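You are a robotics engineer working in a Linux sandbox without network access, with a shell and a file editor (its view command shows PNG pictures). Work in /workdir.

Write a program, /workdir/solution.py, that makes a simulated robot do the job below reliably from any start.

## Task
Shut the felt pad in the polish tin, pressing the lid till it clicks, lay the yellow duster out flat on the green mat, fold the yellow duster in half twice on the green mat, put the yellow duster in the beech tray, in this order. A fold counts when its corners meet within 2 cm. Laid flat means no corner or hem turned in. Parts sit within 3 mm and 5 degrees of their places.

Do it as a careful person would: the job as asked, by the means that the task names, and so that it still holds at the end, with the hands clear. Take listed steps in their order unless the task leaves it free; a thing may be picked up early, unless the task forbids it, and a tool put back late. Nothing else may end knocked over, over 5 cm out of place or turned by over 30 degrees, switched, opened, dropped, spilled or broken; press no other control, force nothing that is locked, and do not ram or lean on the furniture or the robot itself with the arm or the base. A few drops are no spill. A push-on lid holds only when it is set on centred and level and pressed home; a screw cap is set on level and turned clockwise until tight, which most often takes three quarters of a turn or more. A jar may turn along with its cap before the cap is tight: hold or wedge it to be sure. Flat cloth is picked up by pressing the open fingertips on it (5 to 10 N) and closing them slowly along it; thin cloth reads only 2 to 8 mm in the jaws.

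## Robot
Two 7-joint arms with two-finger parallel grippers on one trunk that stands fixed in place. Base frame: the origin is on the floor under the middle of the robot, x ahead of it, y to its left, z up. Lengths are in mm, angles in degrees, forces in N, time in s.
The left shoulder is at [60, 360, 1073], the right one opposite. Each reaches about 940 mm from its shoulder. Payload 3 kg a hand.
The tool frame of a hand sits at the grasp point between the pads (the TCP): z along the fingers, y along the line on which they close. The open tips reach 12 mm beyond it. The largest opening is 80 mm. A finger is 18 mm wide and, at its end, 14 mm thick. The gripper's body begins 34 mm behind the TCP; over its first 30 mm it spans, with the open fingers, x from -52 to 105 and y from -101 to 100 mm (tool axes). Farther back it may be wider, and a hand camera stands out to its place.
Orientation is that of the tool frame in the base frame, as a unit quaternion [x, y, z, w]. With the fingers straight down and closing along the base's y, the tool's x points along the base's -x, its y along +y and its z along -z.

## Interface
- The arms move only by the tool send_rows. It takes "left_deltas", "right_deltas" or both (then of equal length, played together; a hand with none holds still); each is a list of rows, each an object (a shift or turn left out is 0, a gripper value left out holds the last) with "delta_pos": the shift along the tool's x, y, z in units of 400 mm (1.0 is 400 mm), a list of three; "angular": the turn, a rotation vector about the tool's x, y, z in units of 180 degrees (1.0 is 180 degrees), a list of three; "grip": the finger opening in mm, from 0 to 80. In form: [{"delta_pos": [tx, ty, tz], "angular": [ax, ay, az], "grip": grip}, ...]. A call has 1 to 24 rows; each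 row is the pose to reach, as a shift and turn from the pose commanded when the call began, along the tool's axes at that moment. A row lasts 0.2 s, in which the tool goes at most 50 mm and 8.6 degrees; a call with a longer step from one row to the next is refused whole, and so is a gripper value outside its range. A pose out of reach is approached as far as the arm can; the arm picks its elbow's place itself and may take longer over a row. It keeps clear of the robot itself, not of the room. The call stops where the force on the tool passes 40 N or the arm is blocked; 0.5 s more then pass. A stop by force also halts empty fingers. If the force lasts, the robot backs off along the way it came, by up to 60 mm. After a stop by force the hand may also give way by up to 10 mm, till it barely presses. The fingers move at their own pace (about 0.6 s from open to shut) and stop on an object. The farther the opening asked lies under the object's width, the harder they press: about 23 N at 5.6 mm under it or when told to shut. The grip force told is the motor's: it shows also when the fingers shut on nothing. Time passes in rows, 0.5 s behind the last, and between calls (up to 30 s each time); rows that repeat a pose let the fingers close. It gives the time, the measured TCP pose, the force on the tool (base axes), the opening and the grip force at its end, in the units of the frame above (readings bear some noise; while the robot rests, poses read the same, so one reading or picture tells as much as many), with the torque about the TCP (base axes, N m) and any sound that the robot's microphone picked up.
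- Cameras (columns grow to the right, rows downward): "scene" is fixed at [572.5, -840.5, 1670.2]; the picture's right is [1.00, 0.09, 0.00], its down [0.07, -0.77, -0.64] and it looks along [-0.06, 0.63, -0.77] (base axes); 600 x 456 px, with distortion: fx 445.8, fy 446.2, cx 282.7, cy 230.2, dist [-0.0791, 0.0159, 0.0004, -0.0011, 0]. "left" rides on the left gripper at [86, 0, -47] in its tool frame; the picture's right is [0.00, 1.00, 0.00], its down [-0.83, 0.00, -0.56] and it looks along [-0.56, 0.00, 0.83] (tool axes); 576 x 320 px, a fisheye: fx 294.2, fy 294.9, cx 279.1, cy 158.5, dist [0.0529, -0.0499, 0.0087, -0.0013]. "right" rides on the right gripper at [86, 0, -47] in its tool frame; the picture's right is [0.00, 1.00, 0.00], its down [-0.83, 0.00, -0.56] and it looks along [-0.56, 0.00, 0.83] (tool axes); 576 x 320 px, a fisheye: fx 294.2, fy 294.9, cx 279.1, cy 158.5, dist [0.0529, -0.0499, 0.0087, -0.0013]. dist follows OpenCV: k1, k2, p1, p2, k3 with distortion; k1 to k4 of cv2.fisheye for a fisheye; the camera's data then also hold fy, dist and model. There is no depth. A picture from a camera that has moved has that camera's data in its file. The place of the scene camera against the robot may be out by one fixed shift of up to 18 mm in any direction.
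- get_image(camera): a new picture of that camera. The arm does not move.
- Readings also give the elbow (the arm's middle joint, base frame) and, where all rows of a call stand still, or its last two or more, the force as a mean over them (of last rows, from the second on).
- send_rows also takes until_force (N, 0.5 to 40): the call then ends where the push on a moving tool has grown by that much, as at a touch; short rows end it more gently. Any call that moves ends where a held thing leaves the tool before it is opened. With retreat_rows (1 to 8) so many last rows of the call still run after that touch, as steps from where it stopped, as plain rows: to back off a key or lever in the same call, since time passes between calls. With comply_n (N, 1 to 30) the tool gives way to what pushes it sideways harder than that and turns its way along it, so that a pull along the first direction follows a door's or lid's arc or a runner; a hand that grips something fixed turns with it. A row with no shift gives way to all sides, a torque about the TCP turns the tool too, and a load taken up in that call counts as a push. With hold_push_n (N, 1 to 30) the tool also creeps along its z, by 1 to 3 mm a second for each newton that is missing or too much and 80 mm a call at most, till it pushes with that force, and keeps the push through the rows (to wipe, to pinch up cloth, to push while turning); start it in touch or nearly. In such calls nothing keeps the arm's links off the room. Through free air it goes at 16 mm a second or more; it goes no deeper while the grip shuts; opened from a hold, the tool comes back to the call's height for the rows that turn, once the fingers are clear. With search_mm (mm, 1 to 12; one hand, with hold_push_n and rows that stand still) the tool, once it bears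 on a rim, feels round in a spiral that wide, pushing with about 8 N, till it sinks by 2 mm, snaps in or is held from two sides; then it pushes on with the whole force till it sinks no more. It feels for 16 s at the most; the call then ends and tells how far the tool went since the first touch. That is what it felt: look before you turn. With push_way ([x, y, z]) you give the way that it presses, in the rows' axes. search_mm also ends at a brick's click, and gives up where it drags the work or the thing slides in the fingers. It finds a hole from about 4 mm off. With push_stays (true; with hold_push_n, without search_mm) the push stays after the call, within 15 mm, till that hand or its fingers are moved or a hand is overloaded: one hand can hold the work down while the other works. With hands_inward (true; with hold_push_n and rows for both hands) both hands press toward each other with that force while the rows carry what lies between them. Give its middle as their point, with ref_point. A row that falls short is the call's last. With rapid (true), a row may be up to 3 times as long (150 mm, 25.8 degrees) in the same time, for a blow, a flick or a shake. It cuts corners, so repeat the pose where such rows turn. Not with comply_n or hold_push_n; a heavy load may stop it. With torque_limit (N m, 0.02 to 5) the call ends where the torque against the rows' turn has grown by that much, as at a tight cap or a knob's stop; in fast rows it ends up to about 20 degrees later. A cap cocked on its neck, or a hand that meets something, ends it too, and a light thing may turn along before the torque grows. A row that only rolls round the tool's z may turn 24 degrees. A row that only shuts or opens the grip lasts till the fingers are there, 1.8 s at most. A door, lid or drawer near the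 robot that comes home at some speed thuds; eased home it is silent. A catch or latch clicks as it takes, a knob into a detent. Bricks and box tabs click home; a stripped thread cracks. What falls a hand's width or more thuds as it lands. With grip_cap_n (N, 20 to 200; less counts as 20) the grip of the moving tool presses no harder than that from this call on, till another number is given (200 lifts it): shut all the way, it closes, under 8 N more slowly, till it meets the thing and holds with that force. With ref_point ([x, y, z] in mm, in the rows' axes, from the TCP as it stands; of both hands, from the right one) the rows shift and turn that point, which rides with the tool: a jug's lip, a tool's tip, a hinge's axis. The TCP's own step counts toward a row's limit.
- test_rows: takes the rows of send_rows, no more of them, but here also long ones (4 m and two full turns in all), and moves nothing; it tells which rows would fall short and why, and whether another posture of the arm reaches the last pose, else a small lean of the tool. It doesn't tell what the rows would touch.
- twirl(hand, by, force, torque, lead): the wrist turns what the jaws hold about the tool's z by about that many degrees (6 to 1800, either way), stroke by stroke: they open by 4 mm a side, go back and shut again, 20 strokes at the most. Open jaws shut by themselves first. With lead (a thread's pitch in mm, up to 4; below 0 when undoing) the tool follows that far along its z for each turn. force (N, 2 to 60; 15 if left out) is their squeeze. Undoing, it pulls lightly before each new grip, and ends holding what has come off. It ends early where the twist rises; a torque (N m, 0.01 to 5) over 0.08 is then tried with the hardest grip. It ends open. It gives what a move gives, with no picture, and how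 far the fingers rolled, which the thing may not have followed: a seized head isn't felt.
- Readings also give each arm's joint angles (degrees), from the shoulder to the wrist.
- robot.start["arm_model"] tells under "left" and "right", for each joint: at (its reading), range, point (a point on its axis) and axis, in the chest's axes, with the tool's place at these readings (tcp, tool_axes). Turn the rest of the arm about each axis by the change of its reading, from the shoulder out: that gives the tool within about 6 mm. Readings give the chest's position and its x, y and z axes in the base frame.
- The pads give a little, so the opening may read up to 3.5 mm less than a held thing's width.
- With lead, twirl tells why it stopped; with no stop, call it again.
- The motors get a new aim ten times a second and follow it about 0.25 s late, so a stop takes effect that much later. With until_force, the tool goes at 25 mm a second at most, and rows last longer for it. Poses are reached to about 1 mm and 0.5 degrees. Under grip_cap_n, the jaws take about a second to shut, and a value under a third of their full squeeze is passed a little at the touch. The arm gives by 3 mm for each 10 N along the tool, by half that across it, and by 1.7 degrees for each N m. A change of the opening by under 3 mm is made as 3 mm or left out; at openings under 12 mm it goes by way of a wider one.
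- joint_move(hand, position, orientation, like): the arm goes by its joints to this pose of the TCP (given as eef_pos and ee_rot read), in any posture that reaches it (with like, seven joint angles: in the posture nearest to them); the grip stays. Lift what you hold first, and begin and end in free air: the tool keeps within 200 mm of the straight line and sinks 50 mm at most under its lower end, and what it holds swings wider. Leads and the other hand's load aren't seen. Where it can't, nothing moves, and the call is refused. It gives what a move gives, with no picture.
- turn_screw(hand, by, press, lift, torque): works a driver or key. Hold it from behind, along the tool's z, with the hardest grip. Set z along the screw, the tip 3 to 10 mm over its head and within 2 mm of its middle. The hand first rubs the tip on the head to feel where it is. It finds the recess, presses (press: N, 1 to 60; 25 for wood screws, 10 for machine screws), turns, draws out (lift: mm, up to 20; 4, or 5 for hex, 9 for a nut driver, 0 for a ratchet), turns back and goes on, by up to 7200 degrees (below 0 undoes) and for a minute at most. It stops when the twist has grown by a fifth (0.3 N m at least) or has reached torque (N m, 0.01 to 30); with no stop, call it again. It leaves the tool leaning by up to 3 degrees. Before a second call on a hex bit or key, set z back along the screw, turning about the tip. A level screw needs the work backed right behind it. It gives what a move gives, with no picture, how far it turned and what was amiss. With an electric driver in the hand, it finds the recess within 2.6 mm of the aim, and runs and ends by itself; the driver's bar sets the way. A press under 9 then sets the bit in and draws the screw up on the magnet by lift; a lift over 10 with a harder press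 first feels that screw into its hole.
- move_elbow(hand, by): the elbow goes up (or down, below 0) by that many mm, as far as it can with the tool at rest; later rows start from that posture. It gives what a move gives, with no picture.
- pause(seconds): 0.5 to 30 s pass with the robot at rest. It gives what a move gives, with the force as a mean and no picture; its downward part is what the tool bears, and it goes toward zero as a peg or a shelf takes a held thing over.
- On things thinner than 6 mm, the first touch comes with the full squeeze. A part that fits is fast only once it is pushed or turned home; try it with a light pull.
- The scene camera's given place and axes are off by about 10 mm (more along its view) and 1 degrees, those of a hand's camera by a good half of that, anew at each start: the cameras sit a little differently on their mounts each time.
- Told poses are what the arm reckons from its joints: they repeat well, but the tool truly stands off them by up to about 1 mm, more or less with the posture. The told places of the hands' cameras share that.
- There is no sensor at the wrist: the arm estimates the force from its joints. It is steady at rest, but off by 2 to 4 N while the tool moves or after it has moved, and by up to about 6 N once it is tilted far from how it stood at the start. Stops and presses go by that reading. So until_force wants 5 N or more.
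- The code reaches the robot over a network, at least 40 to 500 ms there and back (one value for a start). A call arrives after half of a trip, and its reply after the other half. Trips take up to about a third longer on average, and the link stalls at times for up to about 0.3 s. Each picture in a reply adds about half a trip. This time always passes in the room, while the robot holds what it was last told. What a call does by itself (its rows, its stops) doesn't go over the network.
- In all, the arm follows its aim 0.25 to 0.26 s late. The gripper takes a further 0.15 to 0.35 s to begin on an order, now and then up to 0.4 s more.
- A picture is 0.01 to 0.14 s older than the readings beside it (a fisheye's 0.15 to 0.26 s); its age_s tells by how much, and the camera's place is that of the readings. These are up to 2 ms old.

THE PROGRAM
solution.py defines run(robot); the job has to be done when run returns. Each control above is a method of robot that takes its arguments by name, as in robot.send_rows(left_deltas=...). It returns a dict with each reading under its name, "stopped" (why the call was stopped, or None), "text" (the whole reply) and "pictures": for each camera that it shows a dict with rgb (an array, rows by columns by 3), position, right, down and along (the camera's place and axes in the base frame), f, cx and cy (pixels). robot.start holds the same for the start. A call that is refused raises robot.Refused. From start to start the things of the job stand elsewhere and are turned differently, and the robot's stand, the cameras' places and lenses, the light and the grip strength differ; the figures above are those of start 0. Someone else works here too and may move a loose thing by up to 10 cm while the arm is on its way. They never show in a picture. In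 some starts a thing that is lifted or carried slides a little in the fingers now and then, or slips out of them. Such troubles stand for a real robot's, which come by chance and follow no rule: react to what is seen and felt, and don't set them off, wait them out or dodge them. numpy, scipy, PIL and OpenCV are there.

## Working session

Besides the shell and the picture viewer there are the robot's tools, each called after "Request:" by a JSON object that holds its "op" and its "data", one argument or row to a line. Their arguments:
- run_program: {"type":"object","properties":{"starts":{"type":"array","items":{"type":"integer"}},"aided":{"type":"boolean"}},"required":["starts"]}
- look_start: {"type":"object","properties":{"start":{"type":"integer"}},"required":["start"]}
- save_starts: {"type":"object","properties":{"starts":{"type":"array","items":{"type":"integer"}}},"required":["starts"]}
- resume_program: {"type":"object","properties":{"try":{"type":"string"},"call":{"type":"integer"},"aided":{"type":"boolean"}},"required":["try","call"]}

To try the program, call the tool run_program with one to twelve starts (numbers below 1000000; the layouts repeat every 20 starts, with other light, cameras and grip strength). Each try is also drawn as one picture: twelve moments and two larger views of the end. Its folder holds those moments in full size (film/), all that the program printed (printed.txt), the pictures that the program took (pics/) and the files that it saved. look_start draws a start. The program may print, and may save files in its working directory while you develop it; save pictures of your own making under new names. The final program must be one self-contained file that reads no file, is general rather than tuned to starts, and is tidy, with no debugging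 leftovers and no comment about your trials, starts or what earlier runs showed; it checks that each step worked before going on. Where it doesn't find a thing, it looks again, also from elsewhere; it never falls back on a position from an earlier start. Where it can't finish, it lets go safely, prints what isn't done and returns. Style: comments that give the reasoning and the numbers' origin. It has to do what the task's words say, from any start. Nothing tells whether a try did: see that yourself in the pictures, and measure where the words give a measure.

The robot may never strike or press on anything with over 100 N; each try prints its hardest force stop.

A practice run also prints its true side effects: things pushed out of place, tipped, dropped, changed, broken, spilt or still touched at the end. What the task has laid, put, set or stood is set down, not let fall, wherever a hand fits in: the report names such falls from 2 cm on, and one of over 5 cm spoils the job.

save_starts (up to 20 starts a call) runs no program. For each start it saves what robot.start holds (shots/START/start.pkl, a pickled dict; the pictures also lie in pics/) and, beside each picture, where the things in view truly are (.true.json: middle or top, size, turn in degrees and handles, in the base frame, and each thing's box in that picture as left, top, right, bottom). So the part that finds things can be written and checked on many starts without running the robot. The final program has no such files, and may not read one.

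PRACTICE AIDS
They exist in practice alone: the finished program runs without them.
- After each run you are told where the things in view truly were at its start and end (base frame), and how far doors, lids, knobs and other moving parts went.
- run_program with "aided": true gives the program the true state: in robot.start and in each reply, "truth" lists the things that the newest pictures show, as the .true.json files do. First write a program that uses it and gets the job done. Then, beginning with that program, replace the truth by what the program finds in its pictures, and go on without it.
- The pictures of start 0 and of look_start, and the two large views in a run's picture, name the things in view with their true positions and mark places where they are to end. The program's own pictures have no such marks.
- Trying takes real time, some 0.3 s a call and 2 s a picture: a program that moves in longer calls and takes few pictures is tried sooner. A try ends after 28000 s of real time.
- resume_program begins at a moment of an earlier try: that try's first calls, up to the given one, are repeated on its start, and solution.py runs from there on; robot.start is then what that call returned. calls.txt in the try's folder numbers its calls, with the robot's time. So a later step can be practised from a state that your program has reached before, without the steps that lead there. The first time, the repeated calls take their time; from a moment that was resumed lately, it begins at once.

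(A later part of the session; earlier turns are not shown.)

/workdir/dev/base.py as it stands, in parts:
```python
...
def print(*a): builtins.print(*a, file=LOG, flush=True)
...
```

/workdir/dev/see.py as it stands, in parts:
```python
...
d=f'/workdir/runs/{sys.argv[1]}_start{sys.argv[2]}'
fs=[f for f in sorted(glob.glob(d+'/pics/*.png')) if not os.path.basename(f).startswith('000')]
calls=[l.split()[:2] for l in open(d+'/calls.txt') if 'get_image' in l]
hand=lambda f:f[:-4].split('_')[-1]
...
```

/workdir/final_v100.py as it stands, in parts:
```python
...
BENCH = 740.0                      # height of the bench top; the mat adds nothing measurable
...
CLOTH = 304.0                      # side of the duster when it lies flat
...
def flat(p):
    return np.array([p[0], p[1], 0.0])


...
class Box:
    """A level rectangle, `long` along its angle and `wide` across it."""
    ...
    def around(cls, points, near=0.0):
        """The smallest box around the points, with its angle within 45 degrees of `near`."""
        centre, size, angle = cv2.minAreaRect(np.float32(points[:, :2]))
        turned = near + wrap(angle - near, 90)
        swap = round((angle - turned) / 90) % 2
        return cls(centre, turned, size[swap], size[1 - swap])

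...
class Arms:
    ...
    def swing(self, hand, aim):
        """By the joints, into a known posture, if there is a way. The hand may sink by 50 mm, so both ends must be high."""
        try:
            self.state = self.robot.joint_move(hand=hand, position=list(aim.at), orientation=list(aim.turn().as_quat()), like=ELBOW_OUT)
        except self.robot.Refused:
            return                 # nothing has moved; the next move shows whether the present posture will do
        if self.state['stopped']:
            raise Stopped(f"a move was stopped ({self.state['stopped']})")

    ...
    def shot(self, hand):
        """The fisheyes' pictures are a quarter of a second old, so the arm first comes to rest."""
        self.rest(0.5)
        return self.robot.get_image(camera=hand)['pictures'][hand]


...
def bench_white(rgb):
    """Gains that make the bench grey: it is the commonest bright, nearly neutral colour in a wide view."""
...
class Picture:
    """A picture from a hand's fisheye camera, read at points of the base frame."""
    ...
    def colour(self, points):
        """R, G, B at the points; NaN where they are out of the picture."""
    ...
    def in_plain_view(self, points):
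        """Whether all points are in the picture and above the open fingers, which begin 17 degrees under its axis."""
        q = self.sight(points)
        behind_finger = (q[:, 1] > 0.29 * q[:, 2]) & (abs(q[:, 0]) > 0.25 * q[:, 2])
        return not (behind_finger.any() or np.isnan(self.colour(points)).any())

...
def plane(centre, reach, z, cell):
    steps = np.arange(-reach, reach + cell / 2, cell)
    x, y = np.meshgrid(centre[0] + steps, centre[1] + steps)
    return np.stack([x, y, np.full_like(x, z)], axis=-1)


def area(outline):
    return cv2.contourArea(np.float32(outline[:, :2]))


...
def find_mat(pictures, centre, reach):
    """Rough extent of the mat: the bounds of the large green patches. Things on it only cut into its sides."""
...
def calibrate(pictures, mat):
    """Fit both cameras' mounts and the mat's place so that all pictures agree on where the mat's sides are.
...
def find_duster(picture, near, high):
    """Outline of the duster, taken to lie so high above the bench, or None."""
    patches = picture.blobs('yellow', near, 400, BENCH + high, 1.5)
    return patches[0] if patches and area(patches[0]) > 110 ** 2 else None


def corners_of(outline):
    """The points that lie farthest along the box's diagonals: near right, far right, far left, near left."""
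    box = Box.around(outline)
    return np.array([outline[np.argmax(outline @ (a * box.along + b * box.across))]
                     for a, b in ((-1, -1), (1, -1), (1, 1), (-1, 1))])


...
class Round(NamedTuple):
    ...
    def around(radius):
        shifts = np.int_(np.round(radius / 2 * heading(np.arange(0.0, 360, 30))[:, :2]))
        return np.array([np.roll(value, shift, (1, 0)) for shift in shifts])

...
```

View /workdir/viz/a.png

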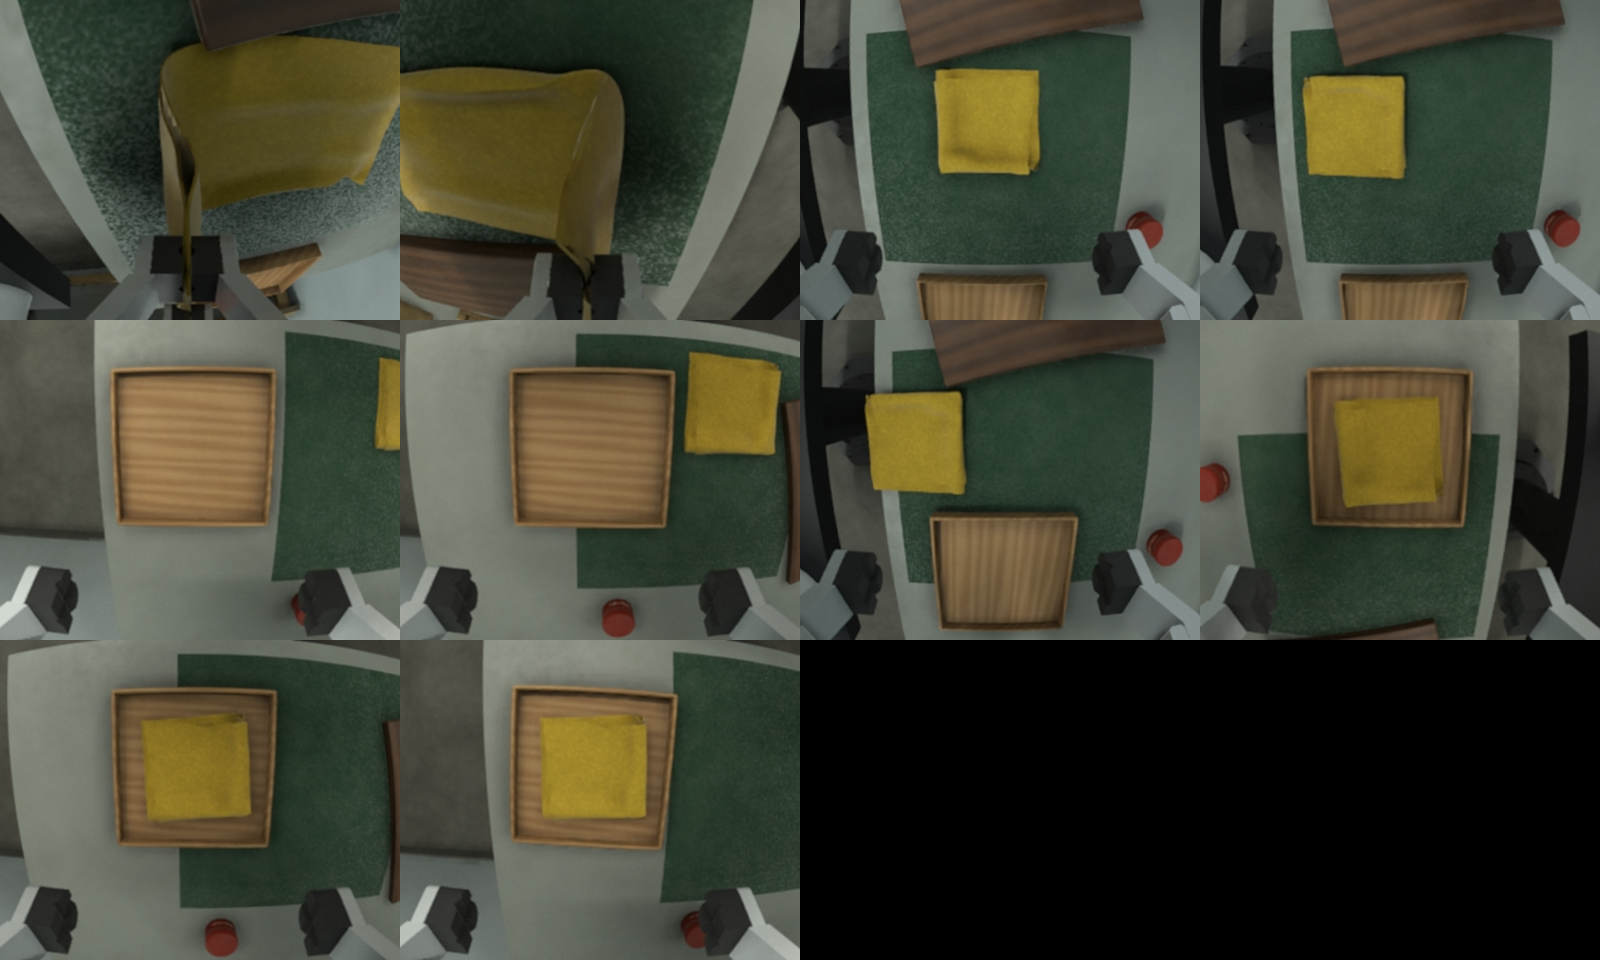

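Request:
{"op": "run_program", "data": {
  "starts": [385,386,387,388,389,390,391,392,393,394,396,397]
}}

```text
start 385: the program ran to its end; ended at 508 s after 331 calls; force stops 0; side effects: none; picture: runs/102_start385/film.png
truly, at the start (base frame, mm): polish tin middle [670.0, -219.0, 760.0], turned 33.0 degrees; felt pad middle [609.0, -334.0, 749.0], turned -135.0 degrees; red tin lid middle [762.0, -253.0, 748.0], turned 176.0 degrees; yellow duster middle [522.0, 335.0, 763.0], its own corners [[397.0, 284.0, 761.0], [358.0, 348.0, 741.0], [649.0, 390.0, 774.0], [693.0, 316.0, 761.0]], 37% lying open; green mat top [538.0, 50.0, 740.0], turned -90.0 degrees; beech tray top [443.0, -268.0, 746.0], turned -88.0 degrees; polished walnut board middle [588.0, 302.0, 750.0], turned -75.0 degrees; beech tray middle [443.0, -268.0, 753.0], turned -88.0 degrees; raised ash panel middle [563.0, 535.0, 808.0], turned -90.0 degrees; raised ash panel middle [633.0, 535.0, 808.0], turned -90.0 degrees; oak end rail middle [418.0, 510.0, 750.0], turned -91.0 degrees
truly, at the end (base frame, mm): polish tin middle [670.0, -218.0, 760.0], turned 33.0 degrees; red tin lid middle [670.0, -218.0, 778.0], turned 180.0 degrees; yellow duster middle [433.0, -269.0, 754.0], its own corners [[372.0, -342.0, 751.0], [370.0, -342.0, 749.0], [370.0, -343.0, 747.0], [363.0, -336.0, 747.0]], 25% lying open; green mat top [538.0, 50.0, 740.0], turned -90.0 degrees; beech tray top [442.0, -269.0, 746.0], turned -88.0 degrees; polished walnut board middle [588.0, 314.0, 750.0], turned -78.0 degrees; raised ash panel middle [563.0, 535.0, 808.0], turned -90.0 degrees; beech tray middle [442.0, -269.0, 753.0], turned -88.0 degrees; oak end rail middle [418.0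, 510.0, 750.0], turned -91.0 degrees; raised ash panel middle [633.0, 535.0, 808.0], turned -90.0 degrees; oak double grooved rail middle [418.0, 580.0, 750.0], turned -88.0 degrees
Done.

start 386: the program ran to its end; ended at 536 s after 334 calls; force stops 0; side effects: none; picture: runs/102_start386/film.png
truly, at the start (base frame, mm): polish tin middle [787.0, -346.0, 760.0], turned 105.0 degrees; felt pad middle [702.0, -525.0, 749.0], turned -6.0 degrees; red tin lid middle [544.0, -532.0, 748.0], turned 169.0 degrees; yellow duster middle [516.0, 184.0, 765.0], its own corners [[393.0, 129.0, 761.0], [346.0, 195.0, 761.0], [642.0, 242.0, 773.0], [688.0, 169.0, 761.0]], 37% lying open; green mat top [538.0, -100.0, 740.0], turned -90.0 degrees; beech tray top [520.0, -326.0, 746.0], turned -94.0 degrees; polished walnut board middle [509.0, 154.0, 750.0], turned -97.0 degrees; raised ash panel middle [633.0, 385.0, 808.0], turned -90.0 degrees; raised ash panel middle [563.0, 385.0, 808.0], turned -90.0 degrees; beech tray middle [520.0, -326.0, 753.0], turned -94.0 degrees; oak end rail middle [418.0, 360.0, 750.0], turned -91.0 degrees; oak double grooved rail middle [418.0, 430.0, 750.0], turned -88.0 degrees
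truly, at the end (base frame, mm): polish tin middle [789.0, -346.0, 760.0], turned 105.0 degrees; red tin lid middle [789.0, -346.0, 778.0], turned 170.0 degrees; yellow duster middle [512.0, -331.0, 752.0], its own corners [[435.0, -390.0, 753.0], [433.0, -388.0, 750.0], [439.0, -395.0, 747.0], [426.0, -388.0, 747.0]], 26% lying open; green mat top [538.0, -100.0, 740.0], turned -90.0 degrees; beech tray top [518.0, -327.0, 746.0], turned -94.0 degrees; polished walnut board middle [509.0, 154.0, 750.0], turned -97.0 degrees; raised ash panel middle [563.0, 385.0, 808.0], turned -90.0 degrees; oak end rail middle [418.0, 360.0, 750.0], turned -91.0 degrees; raised ash panel middle [633.0, 385.0, 808.0], turned -90.0 degrees; oak double grooved rail middle [418.0, 430.0, 750.0], turned -88.0 degrees; beech tray middle [518.0, -327.0, 753.0], turned -94.0 degrees; oak end rail middle [418.0, 500.0, 750.0], turned -85.0 degrees
Done.

start 387: the program ran to its end; ended at 527 s after 328 calls; force stops 0; side effects: none; picture: runs/102_start387/film.png
truly, at the start (base frame, mm): polish tin middle [642.0, -272.0, 760.0], turned -67.0 degrees; felt pad middle [783.0, -170.0, 749.0], turned 77.0 degrees; red tin lid middle [829.0, -428.0, 748.0], turned -153.0 degrees; yellow duster middle [524.0, 241.0, 765.0], its own corners [[401.0, 184.0, 761.0], [354.0, 247.0, 759.0], [649.0, 301.0, 774.0], [696.0, 228.0, 761.0]], 37% lying open; green mat top [538.0, -50.0, 740.0], turned -90.0 degrees; beech tray top [449.0, -333.0, 746.0], turned -82.0 degrees; polished walnut board middle [555.0, 231.0, 750.0], turned -93.0 degrees; raised ash panel middle [563.0, 435.0, 808.0], turned -90.0 degrees; raised ash panel middle [633.0, 435.0, 808.0], turned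 -90.0 degrees; oak end rail middle [418.0, 410.0, 750.0], turned -91.0 degrees; beech tray middle [449.0, -333.0, 753.0], turned -82.0 degrees
truly, at the end (base frame, mm): polish tin middle [643.0, -272.0, 760.0], turned -67.0 degrees; red tin lid middle [643.0, -272.0, 778.0], turned -148.0 degrees; yellow duster middle [451.0, -334.0, 751.0], its own corners [[386.0, -413.0, 753.0], [381.0, -412.0, 752.0], [383.0, -415.0, 749.0], [387.0, -411.0, 747.0]], 27% lying open; green mat top [538.0, -50.0, 740.0], turned -90.0 degrees; beech tray top [450.0, -334.0, 746.0], turned -82.0 degrees; polished walnut board middle [555.0, 231.0, 750.0], turned -93.0 degrees; raised ash panel middle [563.0, 435.0, 808.0], turned -90.0 degrees; oak end rail middle [418.0, 410.0, 750.0], turned -91.0 degrees; raised ash panel middle [633.0, 435.0, 808.0], turned -90.0 degrees; beech tray middle [450.0, -334.0, 753.0], turned -82.0 degrees; oak double grooved rail middle [418.0, 480.0, 750.0], turned -88.0 degrees
Done.

start 388: the program ran to its end; ended at 522 s after 329 calls; force stops 0; side effects: none; picture: runs/102_start388/film.png
truly, at the start (base frame, mm): polish tin middle [658.0, -255.0, 760.0], turned 92.0 degrees; felt pad middle [835.0, -171.0, 749.0], turned -136.0 degrees; red tin lid middle [684.0, -372.0, 748.0], turned 119.0 degrees; yellow duster middle [528.0, 341.0, 765.0], its own corners [[409.0, 275.0, 761.0], [357.0, 336.0, 760.0], [648.0, 410.0, 774.0], [700.0, 341.0, 761.0]], 37% lying open; green mat top [538.0, 50.0, 740.0], turned -90.0 degrees; beech tray top [474.0, -224.0, 746.0], turned -101.0 degrees; polished walnut board middle [559.0, 340.0, 750.0], turned -97.0 degrees; beech tray middle [474.0, -224.0, 753.0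], turned -101.0 degrees; raised ash panel middle [563.0, 535.0, 808.0], turned -90.0 degrees; raised ash panel middle [633.0, 535.0, 808.0], turned -90.0 degrees; oak end rail middle [418.0, 510.0, 750.0], turned -91.0 degrees; oak double grooved rail middle [418.0, 580.0, 750.0], turned -88.0 degrees
truly, at the end (base frame, mm): polish tin middle [658.0, -255.0, 760.0], turned 92.0 degrees; red tin lid middle [658.0, -255.0, 778.0], turned 119.0 degrees; yellow duster middle [475.0, -226.0, 751.0], its own corners [[389.0, -282.0, 751.0], [385.0, -280.0, 750.0], [383.0, -279.0, 749.0], [387.0, -275.0, 747.0]], 27% lying open; green mat top [538.0, 50.0, 740.0], turned -90.0 degrees; beech tray top [475.0, -225.0, 746.0], turned -101.0 degrees; polished walnut board middle [559.0, 340.0, 750.0], turned -97.0 degrees; raised ash panel middle [563.0, 535.0, 808.0], turned -90.0 degrees; oak end rail middle [418.0, 510.0, 750.0], turned -91.0 degrees; raised ash panel middle [633.0, 535.0, 808.0], turned -90.0 degrees; beech tray middle [475.0, -225.0, 753.0], turned -101.0 degrees; oak double grooved rail middle [418.0, 580.0, 750.0], turned -88.0 degrees
Done.

start 389: the program ran to its end; ended at 546 s after 335 calls; force stops 0; side effects: none; picture: runs/102_start389/film.png
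truly, at the start (base frame, mm): polish tin middle [825.0, -203.0, 760.0], turned 124.0 degrees; felt pad middle [878.0, -327.0, 749.0], turned 42.0 degrees; red tin lid middle [808.0, -504.0, 748.0], turned -78.0 degrees; yellow duster middle [567.0, 180.0, 759.0], its own corners [[451.0, 122.0, 741.0], [397.0, 184.0, 741.0], [690.0, 242.0, 772.0], [739.0, 171.0, 761.0]], 37% lying open; green mat top [588.0, -100.0, 740.0], turned -90.0 degrees; beech tray top [521.0, -360.0, 746.0], turned -72.0 degrees; beech tray middle [521.0, -360.0, 753.0], turned -72.0 degrees; polished walnut board middle [701.0, 149.0, 750.0], turned -95.0 degrees; raised ash panel middle [613.0, 385.0, 808.0], turned -90.0 degrees; raised ash panel middle [683.0, 385.0, 808.0], turned -90.0 degrees; oak end rail middle [468.0, 360.0, 750.0], turned -91.0 degrees
truly, at the end (base frame, mm): polish tin middle [824.0, -202.0, 760.0], turned 124.0 degrees; red tin lid middle [824.0, -202.0, 778.0], turned -75.0 degrees; yellow duster middle [526.0, -362.0, 751.0], its own corners [[471.0, -449.0, 751.0], [469.0, -444.0, 749.0], [475.0, -456.0, 749.0], [487.0, -457.0, 747.0]], 28% lying open; green mat top [588.0, -100.0, 740.0], turned -90.0 degrees; beech tray top [521.0, -360.0, 746.0], turned -72.0 degrees; polished walnut board middle [701.0, 149.0, 750.0], turned -95.0 degrees; oak end rail middle [468.0, 360.0, 750.0], turned -91.0 degrees; raised ash panel middle [613.0, 385.0, 808.0], turned -90.0 degrees; beech tray middle [521.0, -360.0, 753.0], turned -72.0 degrees; raised ash panel middle [683.0, 385.0, 808.0], turned -90.0 degrees; oak double grooved rail middle [468.0, 430.0, 750.0], turned -88.0 degrees
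Done.

start 390: the program ran to its end; ended at 539 s after 334 calls; force stops 0; side effects: none; picture: runs/102_start390/film.png
truly, at the start (base frame, mm): polish tin middle [582.0, -373.0, 760.0], turned -51.0 degrees; felt pad middle [704.0, -296.0, 749.0], turned -123.0 degrees; red tin lid middle [755.0, -384.0, 748.0], turned 90.0 degrees; yellow duster middle [467.0, 292.0, 764.0], its own corners [[344.0, 233.0, 761.0], [297.0, 298.0, 759.0], [591.0, 354.0, 770.0], [639.0, 281.0, 761.0]], 37% lying open; green mat top [488.0, 0.0, 740.0], turned -90.0 degrees; beech tray top [407.0, -306.0, 746.0], turned -89.0 degrees; polished walnut board middle [490.0, 244.0, 750.0], turned -93.0 degrees
truly, at the end (base frame, mm): polish tin middle [583.0, -373.0, 760.0], turned -51.0 degrees; red tin lid middle [583.0, -373.0, 778.0], turned 90.0 degrees; yellow duster middle [403.0, -308.0, 751.0], its own corners [[338.0, -386.0, 751.0], [333.0, -384.0, 750.0], [332.0, -388.0, 749.0], [333.0, -383.0, 747.0]], 26% lying open; green mat top [488.0, 0.0, 740.0], turned -90.0 degrees; beech tray top [407.0, -308.0, 746.0], turned -89.0 degrees; polished walnut board middle [490.0, 244.0, 750.0], turned -93.0 degrees; raised ash panel middle [513.0, 485.0, 808.0], turned -90.0 degrees; beech tray middle [407.0, -308.0, 753.0], turned -89.0 degrees; raised ash panel middle [583.0, 485.0, 808.0], turned -90.0 degrees; oak end rail middle [368.0, 460.0, 750.0], turned -91.0 degrees; oak double grooved rail middle [368.0, 530.0, 750.0], turned -88.0 degrees
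Done.

start 391: the program ran to its end; ended at 487 s after 314 calls; force stops 0; side effects: none; picture: runs/102_start391/film.png
truly, at the start (base frame, mm): polish tin middle [725.0, -277.0, 760.0], turned 112.0 degrees; felt pad middle [642.0, -276.0, 749.0], turned 106.0 degrees; red tin lid middle [711.0, -372.0, 748.0], turned -146.0 degrees; yellow duster middle [521.0, 235.0, 763.0], its own corners [[398.0, 184.0, 753.0], [355.0, 249.0, 741.0], [648.0, 290.0, 773.0], [692.0, 214.0, 761.0]], 37% lying open; green mat top [538.0, -50.0, 740.0], turned -90.0 degrees; beech tray top [448.0, -391.0, 746.0], turned -90.0 degrees; polished walnut board middle [598.0, 223.0, 750.0], turned -93.0 degrees; beech tray middle [448.0, -391.0, 753.0], turned -90.0 degrees; raised ash panel middle [563.0, 435.0, 808.0], turned -90.0 degrees; raised ash panel middle [633.0, 435.0, 808.0], turned -90.0 degrees; oak end rail middle [418.0, 410.0, 750.0], turned -91.0 degrees
truly, at the end (base frame, mm): polish tin middle [726.0, -276.0, 760.0], turned 112.0 degrees; red tin lid middle [726.0, -276.0, 778.0], turned -131.0 degrees; yellow duster middle [448.0, -392.0, 751.0], its own corners [[371.0, -460.0, 752.0], [368.0, -459.0, 750.0], [367.0, -461.0, 749.0], [370.0, -456.0, 747.0]], 27% lying open; green mat top [538.0, -50.0, 740.0], turned -90.0 degrees; beech tray top [446.0, -392.0, 746.0], turned -91.0 degrees; polished walnut board middle [598.0, 223.0, 750.0], turned -93.0 degrees; raised ash panel middle [563.0, 435.0, 808.0], turned -90.0 degrees; oak end rail middle [418.0, 410.0, 750.0], turned -91.0 degrees; raised ash panel middle [633.0, 435.0, 808.0], turned -90.0 degrees; beech tray middle [446.0, -392.0, 753.0], turned -91.0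 degrees; oak double grooved rail middle [418.0, 480.0, 750.0], turned -88.0 degrees
Done.

start 392: the program ran to its end; ended at 568 s after 341 calls; force stops 0; side effects: none; picture: runs/102_start392/film.png
truly, at the start (base frame, mm): polish tin middle [669.0, -341.0, 760.0], turned -66.0 degrees; felt pad middle [711.0, -244.0, 749.0], turned 4.0 degrees; red tin lid middle [874.0, -262.0, 748.0], turned 30.0 degrees; yellow duster middle [575.0, 294.0, 764.0], its own corners [[454.0, 234.0, 761.0], [405.0, 297.0, 760.0], [698.0, 359.0, 764.0], [747.0, 288.0, 761.0]], 38% lying open; green mat top [588.0, 0.0, 740.0], turned -90.0 degrees; beech tray top [491.0, -263.0, 746.0], turned -92.0 degrees; beech tray middle [491.0, -263.0, 753.0], turned -92.0 degrees; polished walnut board middle [594.0, 248.0, 750.0], turned -95.0 degrees; raised ash panel middle [613.0, 485.0, 808.0], turned -90.0 degrees; raised ash panel middle [683.0, 485.0, 808.0], turned -90.0 degrees; oak end rail middle [468.0, 460.0, 750.0], turned -91.0 degrees
truly, at the end (base frame, mm): polish tin middle [669.0, -340.0, 760.0], turned -66.0 degrees; red tin lid middle [669.0, -340.0, 778.0], turned 14.0 degrees; yellow duster middle [487.0, -266.0, 751.0], its own corners [[408.0, -331.0, 751.0], [406.0, -330.0, 750.0], [406.0, -330.0, 749.0], [407.0, -330.0, 747.0]], 27% lying open; green mat top [588.0, 0.0, 740.0], turned -90.0 degrees; beech tray top [491.0, -263.0, 746.0], turned -92.0 degrees; polished walnut board middle [594.0, 248.0, 750.0], turned -95.0 degrees; oak end rail middle [468.0, 460.0, 750.0], turned -91.0 degrees; raised ash panel middle [613.0, 485.0, 808.0], turned -90.0 degrees; beech tray middle [491.0, -263.0, 753.0], turned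 -92.0 degrees; raised ash panel middle [683.0, 485.0, 808.0], turned -90.0 degrees; oak double grooved rail middle [468.0, 530.0, 750.0], turned -88.0 degrees; oak end rail middle [468.0, 600.0, 750.0], turned -85.0 degrees
Done.

start 393: the program ran to its end; ended at 503 s after 319 calls; force stops 0; side effects: none; picture: runs/102_start393/film.png
truly, at the start (base frame, mm): polish tin middle [580.0, -451.0, 760.0], turned 165.0 degrees; felt pad middle [788.0, -269.0, 749.0], turned -94.0 degrees; red tin lid middle [877.0, -367.0, 748.0], turned -45.0 degrees; yellow duster middle [579.0, 232.0, 765.0], its own corners [[457.0, 172.0, 761.0], [407.0, 235.0, 761.0], [701.0, 296.0, 774.0], [750.0, 225.0, 758.0]], 37% lying open; green mat top [588.0, -50.0, 740.0], turned -90.0 degrees; beech tray top [590.0, -268.0, 746.0], turned -90.0 degrees; beech tray middle [590.0, -268.0, 753.0], turned -90.0 degrees; polished walnut board middle [553.0, 268.0, 750.0], turned -90.0 degrees; raised ash panel middle [613.0, 435.0, 808.0], turned -90.0 degrees; raised ash panel middle [683.0, 435.0, 808.0], turned -90.0 degrees
truly, at the end (base frame, mm): polish tin middle [581.0, -452.0, 760.0], turned 164.0 degrees; red tin lid middle [581.0, -451.0, 778.0], turned -45.0 degrees; yellow duster middle [592.0, -273.0, 751.0], its own corners [[517.0, -343.0, 752.0], [514.0, -342.0, 750.0], [511.0, -342.0, 749.0], [514.0, -337.0, 747.0]], 27% lying open; green mat top [588.0, -50.0, 740.0], turned -90.0 degrees; beech tray top [588.0, -270.0, 746.0], turned -90.0 degrees; polished walnut board middle [553.0, 268.0, 750.0], turned -90.0 degrees; raised ash panel middle [613.0, 435.0, 808.0], turned -90.0 degrees; oak end rail middle [468.0, 410.0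, 750.0], turned -91.0 degrees; raised ash panel middle [683.0, 435.0, 808.0], turned -90.0 degrees; oak double grooved rail middle [468.0, 480.0, 750.0], turned -88.0 degrees; beech tray middle [588.0, -270.0, 753.0], turned -90.0 degrees; oak end rail middle [468.0, 550.0, 750.0], turned -85.0 degrees
Done.

start 394: the program ran to its end; ended at 524 s after 333 calls; force stops 0; side effects: none; picture: runs/102_start394/film.png
truly, at the start (base frame, mm): polish tin middle [737.0, -304.0, 760.0], turned -5.0 degrees; felt pad middle [654.0, -307.0, 749.0], turned 3.0 degrees; red tin lid middle [792.0, -419.0, 748.0], turned -10.0 degrees; yellow duster middle [570.0, 238.0, 758.0], its own corners [[451.0, 179.0, 760.0], [400.0, 233.0, 741.0], [691.0, 305.0, 763.0], [742.0, 235.0, 761.0]], 36% lying open; green mat top [588.0, -50.0, 740.0], turned -90.0 degrees; beech tray top [494.0, -393.0, 746.0], turned -88.0 degrees; polished walnut board middle [652.0, 173.0, 750.0], turned -73.0 degrees; raised ash panel middle [613.0, 435.0, 808.0], turned -90.0 degrees; raised ash panel middle [683.0, 435.0, 808.0], turned -90.0 degrees; oak end rail middle [468.0, 410.0, 750.0], turned -91.0 degrees; beech tray middle [494.0, -393.0, 753.0], turned -88.0 degrees; oak double grooved rail middle [468.0, 480.0, 750.0], turned -88.0 degrees
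truly, at the end (base frame, mm): polish tin middle [739.0, -304.0, 760.0], turned -5.0 degrees; red tin lid middle [739.0, -304.0, 778.0], turned -6.0 degrees; yellow duster middle [493.0, -392.0, 751.0], its own corners [[421.0, -464.0, 752.0], [416.0, -462.0, 751.0], [416.0, -466.0, 749.0], [419.0, -462.0, 747.0]], 28% lying open; green mat top [588.0, -50.0, 740.0], turned -90.0 degrees; beech tray top [492.0, -393.0, 746.0], turned -88.0 degrees; polished walnut board middle [651.0, 205.0, 750.0], turned -80.0 degrees; oak end rail middle [468.0, 410.0, 750.0], turned -91.0 degrees; raised ash panel middle [613.0, 435.0, 808.0], turned -90.0 degrees; beech tray middle [492.0, -393.0, 753.0], turned -88.0 degrees; raised ash panel middle [683.0, 435.0, 808.0], turned -90.0 degrees; oak double grooved rail middle [468.0, 480.0, 750.0], turned -88.0 degrees
Trying again: the lid is not in the jaws.
Done.

start 396: the program ran to its end; ended at 485 s after 324 calls; force stops 0; side effects: none; picture: runs/102_start396/film.png
truly, at the start (base frame, mm): polish tin middle [648.0, -215.0, 760.0], turned -13.0 degrees; felt pad middle [780.0, -264.0, 749.0], turned -86.0 degrees; red tin lid middle [673.0, -340.0, 748.0], turned -44.0 degrees; yellow duster middle [518.0, 285.0, 759.0], its own corners [[402.0, 223.0, 741.0], [348.0, 291.0, 741.0], [641.0, 346.0, 773.0], [689.0, 275.0, 761.0]], 37% lying open; green mat top [538.0, 0.0, 740.0], turned -90.0 degrees; beech tray top [455.0, -246.0, 746.0], turned -99.0 degrees; polished walnut board middle [659.0, 307.0, 750.0], turned -94.0 degrees; beech tray middle [455.0, -246.0, 753.0], turned -99.0 degrees; raised ash panel middle [563.0, 485.0, 808.0], turned -90.0 degrees; raised ash panel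 middle [633.0, 485.0, 808.0], turned -90.0 degrees; oak end rail middle [418.0, 460.0, 750.0], turned -91.0 degrees; oak double grooved rail middle [418.0, 530.0, 750.0], turned -88.0 degrees
truly, at the end (base frame, mm): polish tin middle [649.0, -215.0, 760.0], turned -13.0 degrees; red tin lid middle [649.0, -215.0, 778.0], turned -40.0 degrees; yellow duster middle [457.0, -248.0, 751.0], its own corners [[373.0, -305.0, 751.0], [368.0, -303.0, 750.0], [366.0, -305.0, 749.0], [372.0, -299.0, 747.0]], 27% lying open; green mat top [538.0, 0.0, 740.0], turned -90.0 degrees; beech tray top [454.0, -247.0, 746.0], turned -99.0 degrees; raised ash panel middle [563.0, 485.0, 808.0], turned -90.0 degrees; polished walnut board middle [659.0, 307.0, 750.0], turned -94.0 degrees; oak end rail middle [418.0, 460.0, 750.0], turned -91.0 degrees; raised ash panel middle [633.0, 485.0, 808.0], turned -90.0 degrees; beech tray middle [454.0, -247.0, 753.0], turned -99.0 degrees; oak double grooved rail middle [418.0, 530.0, 750.0], turned -88.0 degrees; oak end rail middle [418.0, 600.0, 750.0], turned -85.0 degrees
Done.

start 397: the program ran to its end; ended at 752 s after 389 calls; force stops 0; side effects: none; picture: runs/102_start397/film.png
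truly, at the start (base frame, mm): polish tin middle [813.0, -56.0, 760.0], turned 125.0 degrees; felt pad middle [731.0, -190.0, 749.0], turned -73.0 degrees; red tin lid middle [673.0, -357.0, 748.0], turned 119.0 degrees; yellow duster middle [567.0, 391.0, 764.0], its own corners [[447.0, 329.0, 761.0], [397.0, 391.0, 761.0], [690.0, 456.0, 773.0], [740.0, 387.0, 761.0]], 38% lying open; green mat top [588.0, 100.0, 740.0], turned -90.0 degrees; beech tray top [522.0, -141.0, 746.0], turned -108.0 degrees; polished walnut board middle [573.0, 358.0, 750.0], turned -75.0 degrees; beech tray middle [522.0, -141.0, 753.0], turned -108.0 degrees; raised ash panel middle [613.0, 585.0, 808.0], turned -90.0 degrees; oak end rail middle [468.0, 560.0, 750.0], turned -91.0 degrees; raised ash panel middle [683.0, 585.0, 808.0], turned -90.0 degrees; oak double grooved rail middle [468.0, 630.0, 750.0], turned -88.0 degrees
truly, at the end (base frame, mm): polish tin middle [818.0, -54.0, 760.0], turned 124.0 degrees; red tin lid middle [818.0, -54.0, 778.0], turned 125.0 degrees; yellow duster middle [517.0, -139.0, 751.0], its own corners [[423.0, -190.0, 753.0], [422.0, -185.0, 752.0], [424.0, -176.0, 747.0], [440.0, -187.0, 748.0]], 27% lying open; green mat top [588.0, 100.0, 740.0], turned -90.0 degrees; beech tray top [521.0, -140.0, 746.0], turned -108.0 degrees; polished walnut board middle [574.0, 367.0, 750.0], turned -77.0 degrees; oak end rail middle [468.0, 560.0, 750.0], turned -91.0 degrees; raised ash panel middle [613.0, 585.0, 808.0], turned -90.0 degrees; raised ash panel middle [683.0, 585.0, 808.0], turned -90.0 degrees; beech tray middle [521.0, -140.0, 753.0], turned -108.0 degrees; oak double grooved rail middle [468.0, 630.0, 750.0], turned -88.0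 degrees; oak end rail middle [468.0, 700.0, 750.0], turned -85.0 degrees
Done.
```

```bash
cd /workdir && cat > dev/pk.py <<'E'
"""python dev/pk.py RUN:START ... : the packet, rectified and enlarged, in each late picture that shows it whole"""
import sys,glob,json,os,cv2,numpy as np
from PIL import Image
exec(open('/workdir/final_v100.py').read())
def load(f):
    j=json.load(open(f[:-4]+'.json')); j['rgb']=np.array(Image.open(f).convert('RGB')); return j
rows=[]
for a in sys.argv[1:]:
    r,s=a.split(':'); d=f'/workdir/runs/{r}_start{s}'
    fs=[f for f in sorted(glob.glob(d+'/pics/*.png')) if not os.path.basename(f).startswith('000')]
    calls=[l.split()[:2] for l in open(d+'/calls.txt') if 'get_image' in l]
    hand=lambda f:f[:-4].split('_')[-1]
    white={hand(f):bench_white(load(f)['rgb']) for f in fs[:2]}
    pics=[(hand(f),Picture(load(f),white[hand(f)],np.zeros(6))) for f in fs[:12]]
    mount,mat,miss=calibrate(pics,find_mat([p for _,p in pics[:2]],550*X,450))
    tiles=[]
    for k in range(30,len(fs)):
        f=fs[k]; j=load(f)
        if j['position'][2]<1050: continue
        p=Picture(j,white[hand(f)],mount[hand(f)])
        o=find_duster(p,flat(j['position'])+0*X,6)
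        if o is None or not 0.2<area(o)/CLOTH**2<0.33 or not p.in_plain_view(o+(BENCH+6)*Z): continue
        t=np.uint8(np.clip(np.nan_to_num(p.colour(plane(Box.around(o).centre,110,BENCH+6,1.0)[:220,:220]))*1.3,0,255)).copy()
        cv2.putText(t,f'{s} c{calls[k][0]}',(2,14),0,0.5,(255,0,0),1); tiles.append(t)
    tiles=tiles[:7]
    while len(tiles)<7: tiles.append(np.zeros((220,220,3),np.uint8))
    rows.append(np.hstack(tiles))
Image.fromarray(np.vstack(rows)).save('/workdir/viz/a.png')
E
python dev/pk.py 102:389 102:397 102:386 102:385 093:356
```

```text
(no output)
```

View /workdir/viz/a.png

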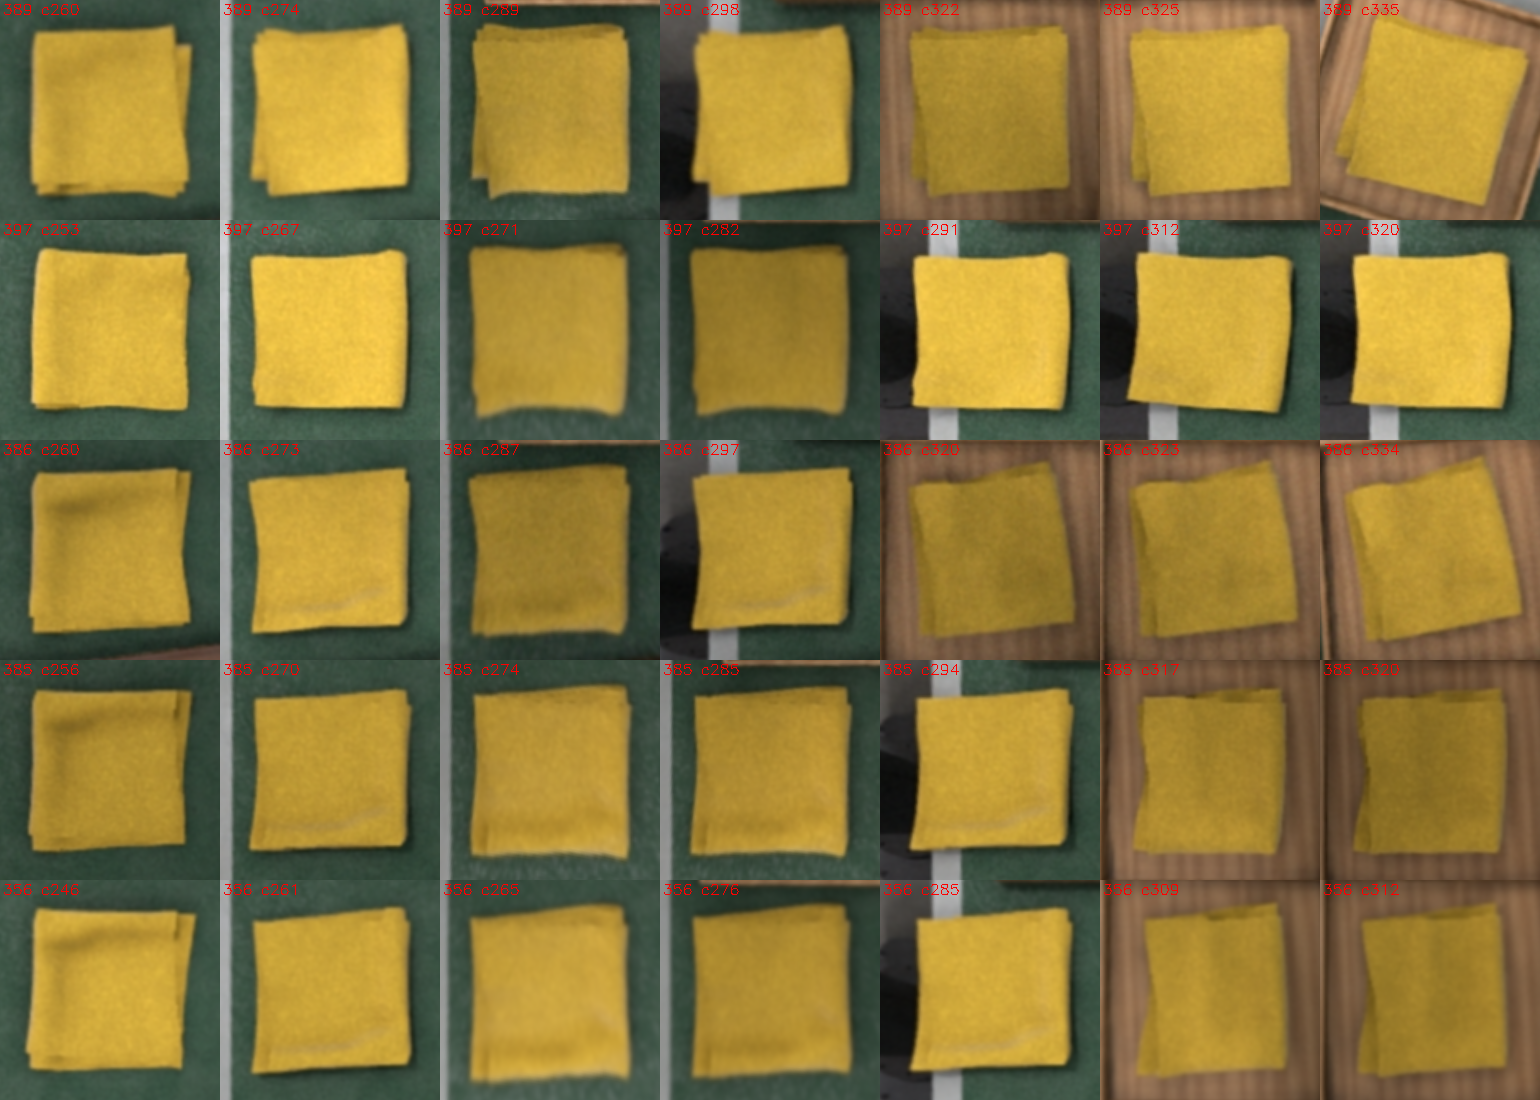

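```bash
cd /workdir && cat > dev/hk.py <<'E'
"""python dev/hk.py RUN:START ... : the half-folded duster, rectified, in each picture that shows it whole"""
import sys,glob,json,os,cv2,numpy as np
from PIL import Image
exec(open('/workdir/final_v100.py').read())
def load(f):
    j=json.load(open(f[:-4]+'.json')); j['rgb']=np.array(Image.open(f).convert('RGB')); return j
rows=[]
for a in sys.argv[1:]:
    r,s=a.split(':'); d=f'/workdir/runs/{r}_start{s}'
    fs=[f for f in sorted(glob.glob(d+'/pics/*.png')) if not os.path.basename(f).startswith('000')]
    calls=[l.split()[:2] for l in open(d+'/calls.txt') if 'get_image' in l]
    hand=lambda f:f[:-4].split('_')[-1]
    white={hand(f):bench_white(load(f)['rgb']) for f in fs[:2]}
    pics=[(hand(f),Picture(load(f),white[hand(f)],np.zeros(6))) for f in fs[:12]]
    mount,mat,miss=calibrate(pics,find_mat([p for _,p in pics[:2]],550*X,450))
    tiles=[]; seen=False
    for k in range(28,len(fs)):
        f=fs[k]; j=load(f)
        if j['position'][2]<1050: continue
        p=Picture(j,white[hand(f)],mount[hand(f)])
        o=find_duster(p,flat(j['position'])+0*X,4)
        if o is None: continue
        A=area(o)/CLOTH**2; seen|=A>0.95
        if not seen or not 0.42<A<0.6: continue
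        t=np.uint8(np.clip(np.nan_to_num(p.colour(plane(Box.around(o).centre,175,BENCH+4,1.0)[:350,:350]))*1.3,0,255)).copy()
        cv2.putText(t,f'{s} c{calls[k][0]}',(2,14),0,0.5,(255,0,0),1); tiles.append(t)
        print(s,calls[k][0],np.int_(corners_of(o)[:,:2]).tolist(), round(Box.around(o).angle,1))
    tiles=tiles[:4]
    while len(tiles)<4: tiles.append(np.zeros((350,350,3),np.uint8))
    rows.append(np.hstack(tiles))
Image.fromarray(np.vstack(rows)).save('/workdir/viz/a.png')
E
python dev/hk.py 102:389 101:383 102:392; awk '$1>285' runs/102_start397/calls.txt | awk '{print $1,$4}' | grep -v "send_rows\|pause" | tr '\n' ';'
```

```text
389 214 [[500, -282], [635, -284], [635, 33], [491, 24]] 1.0
389 225 [[418, -118], [724, -117], [729, 23], [409, 28]] 0.3
389 233 [[343, -119], [653, -111], [655, 26], [331, 31]] 1.0
383 203 [[450, -285], [596, -283], [590, 25], [440, 20]] 1.2
383 214 [[368, -125], [671, -127], [676, 19], [368, 25]] -0.3
383 222 [[290, -127], [596, -121], [596, 28], [284, 28]] 0.6
392 209 [[494, -187], [644, -181], [648, 124], [498, 124]] -0.3
392 220 [[419, -59], [726, -71], [729, 79], [423, 91]] -1.7
392 228 [[336, -63], [653, -57], [642, 94], [333, 91]] 1.1
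291 get_image;293 joint_move;295 joint_move;297 joint_move;299 joint_move;312 get_image;320 get_image;322 joint_move;324 joint_move;326 joint_move;328 joint_move;341 get_image;349 get_image;351 joint_move;353 joint_move;355 joint_move;357 joint_move;374 get_image;377 get_image;389 get_image;
```

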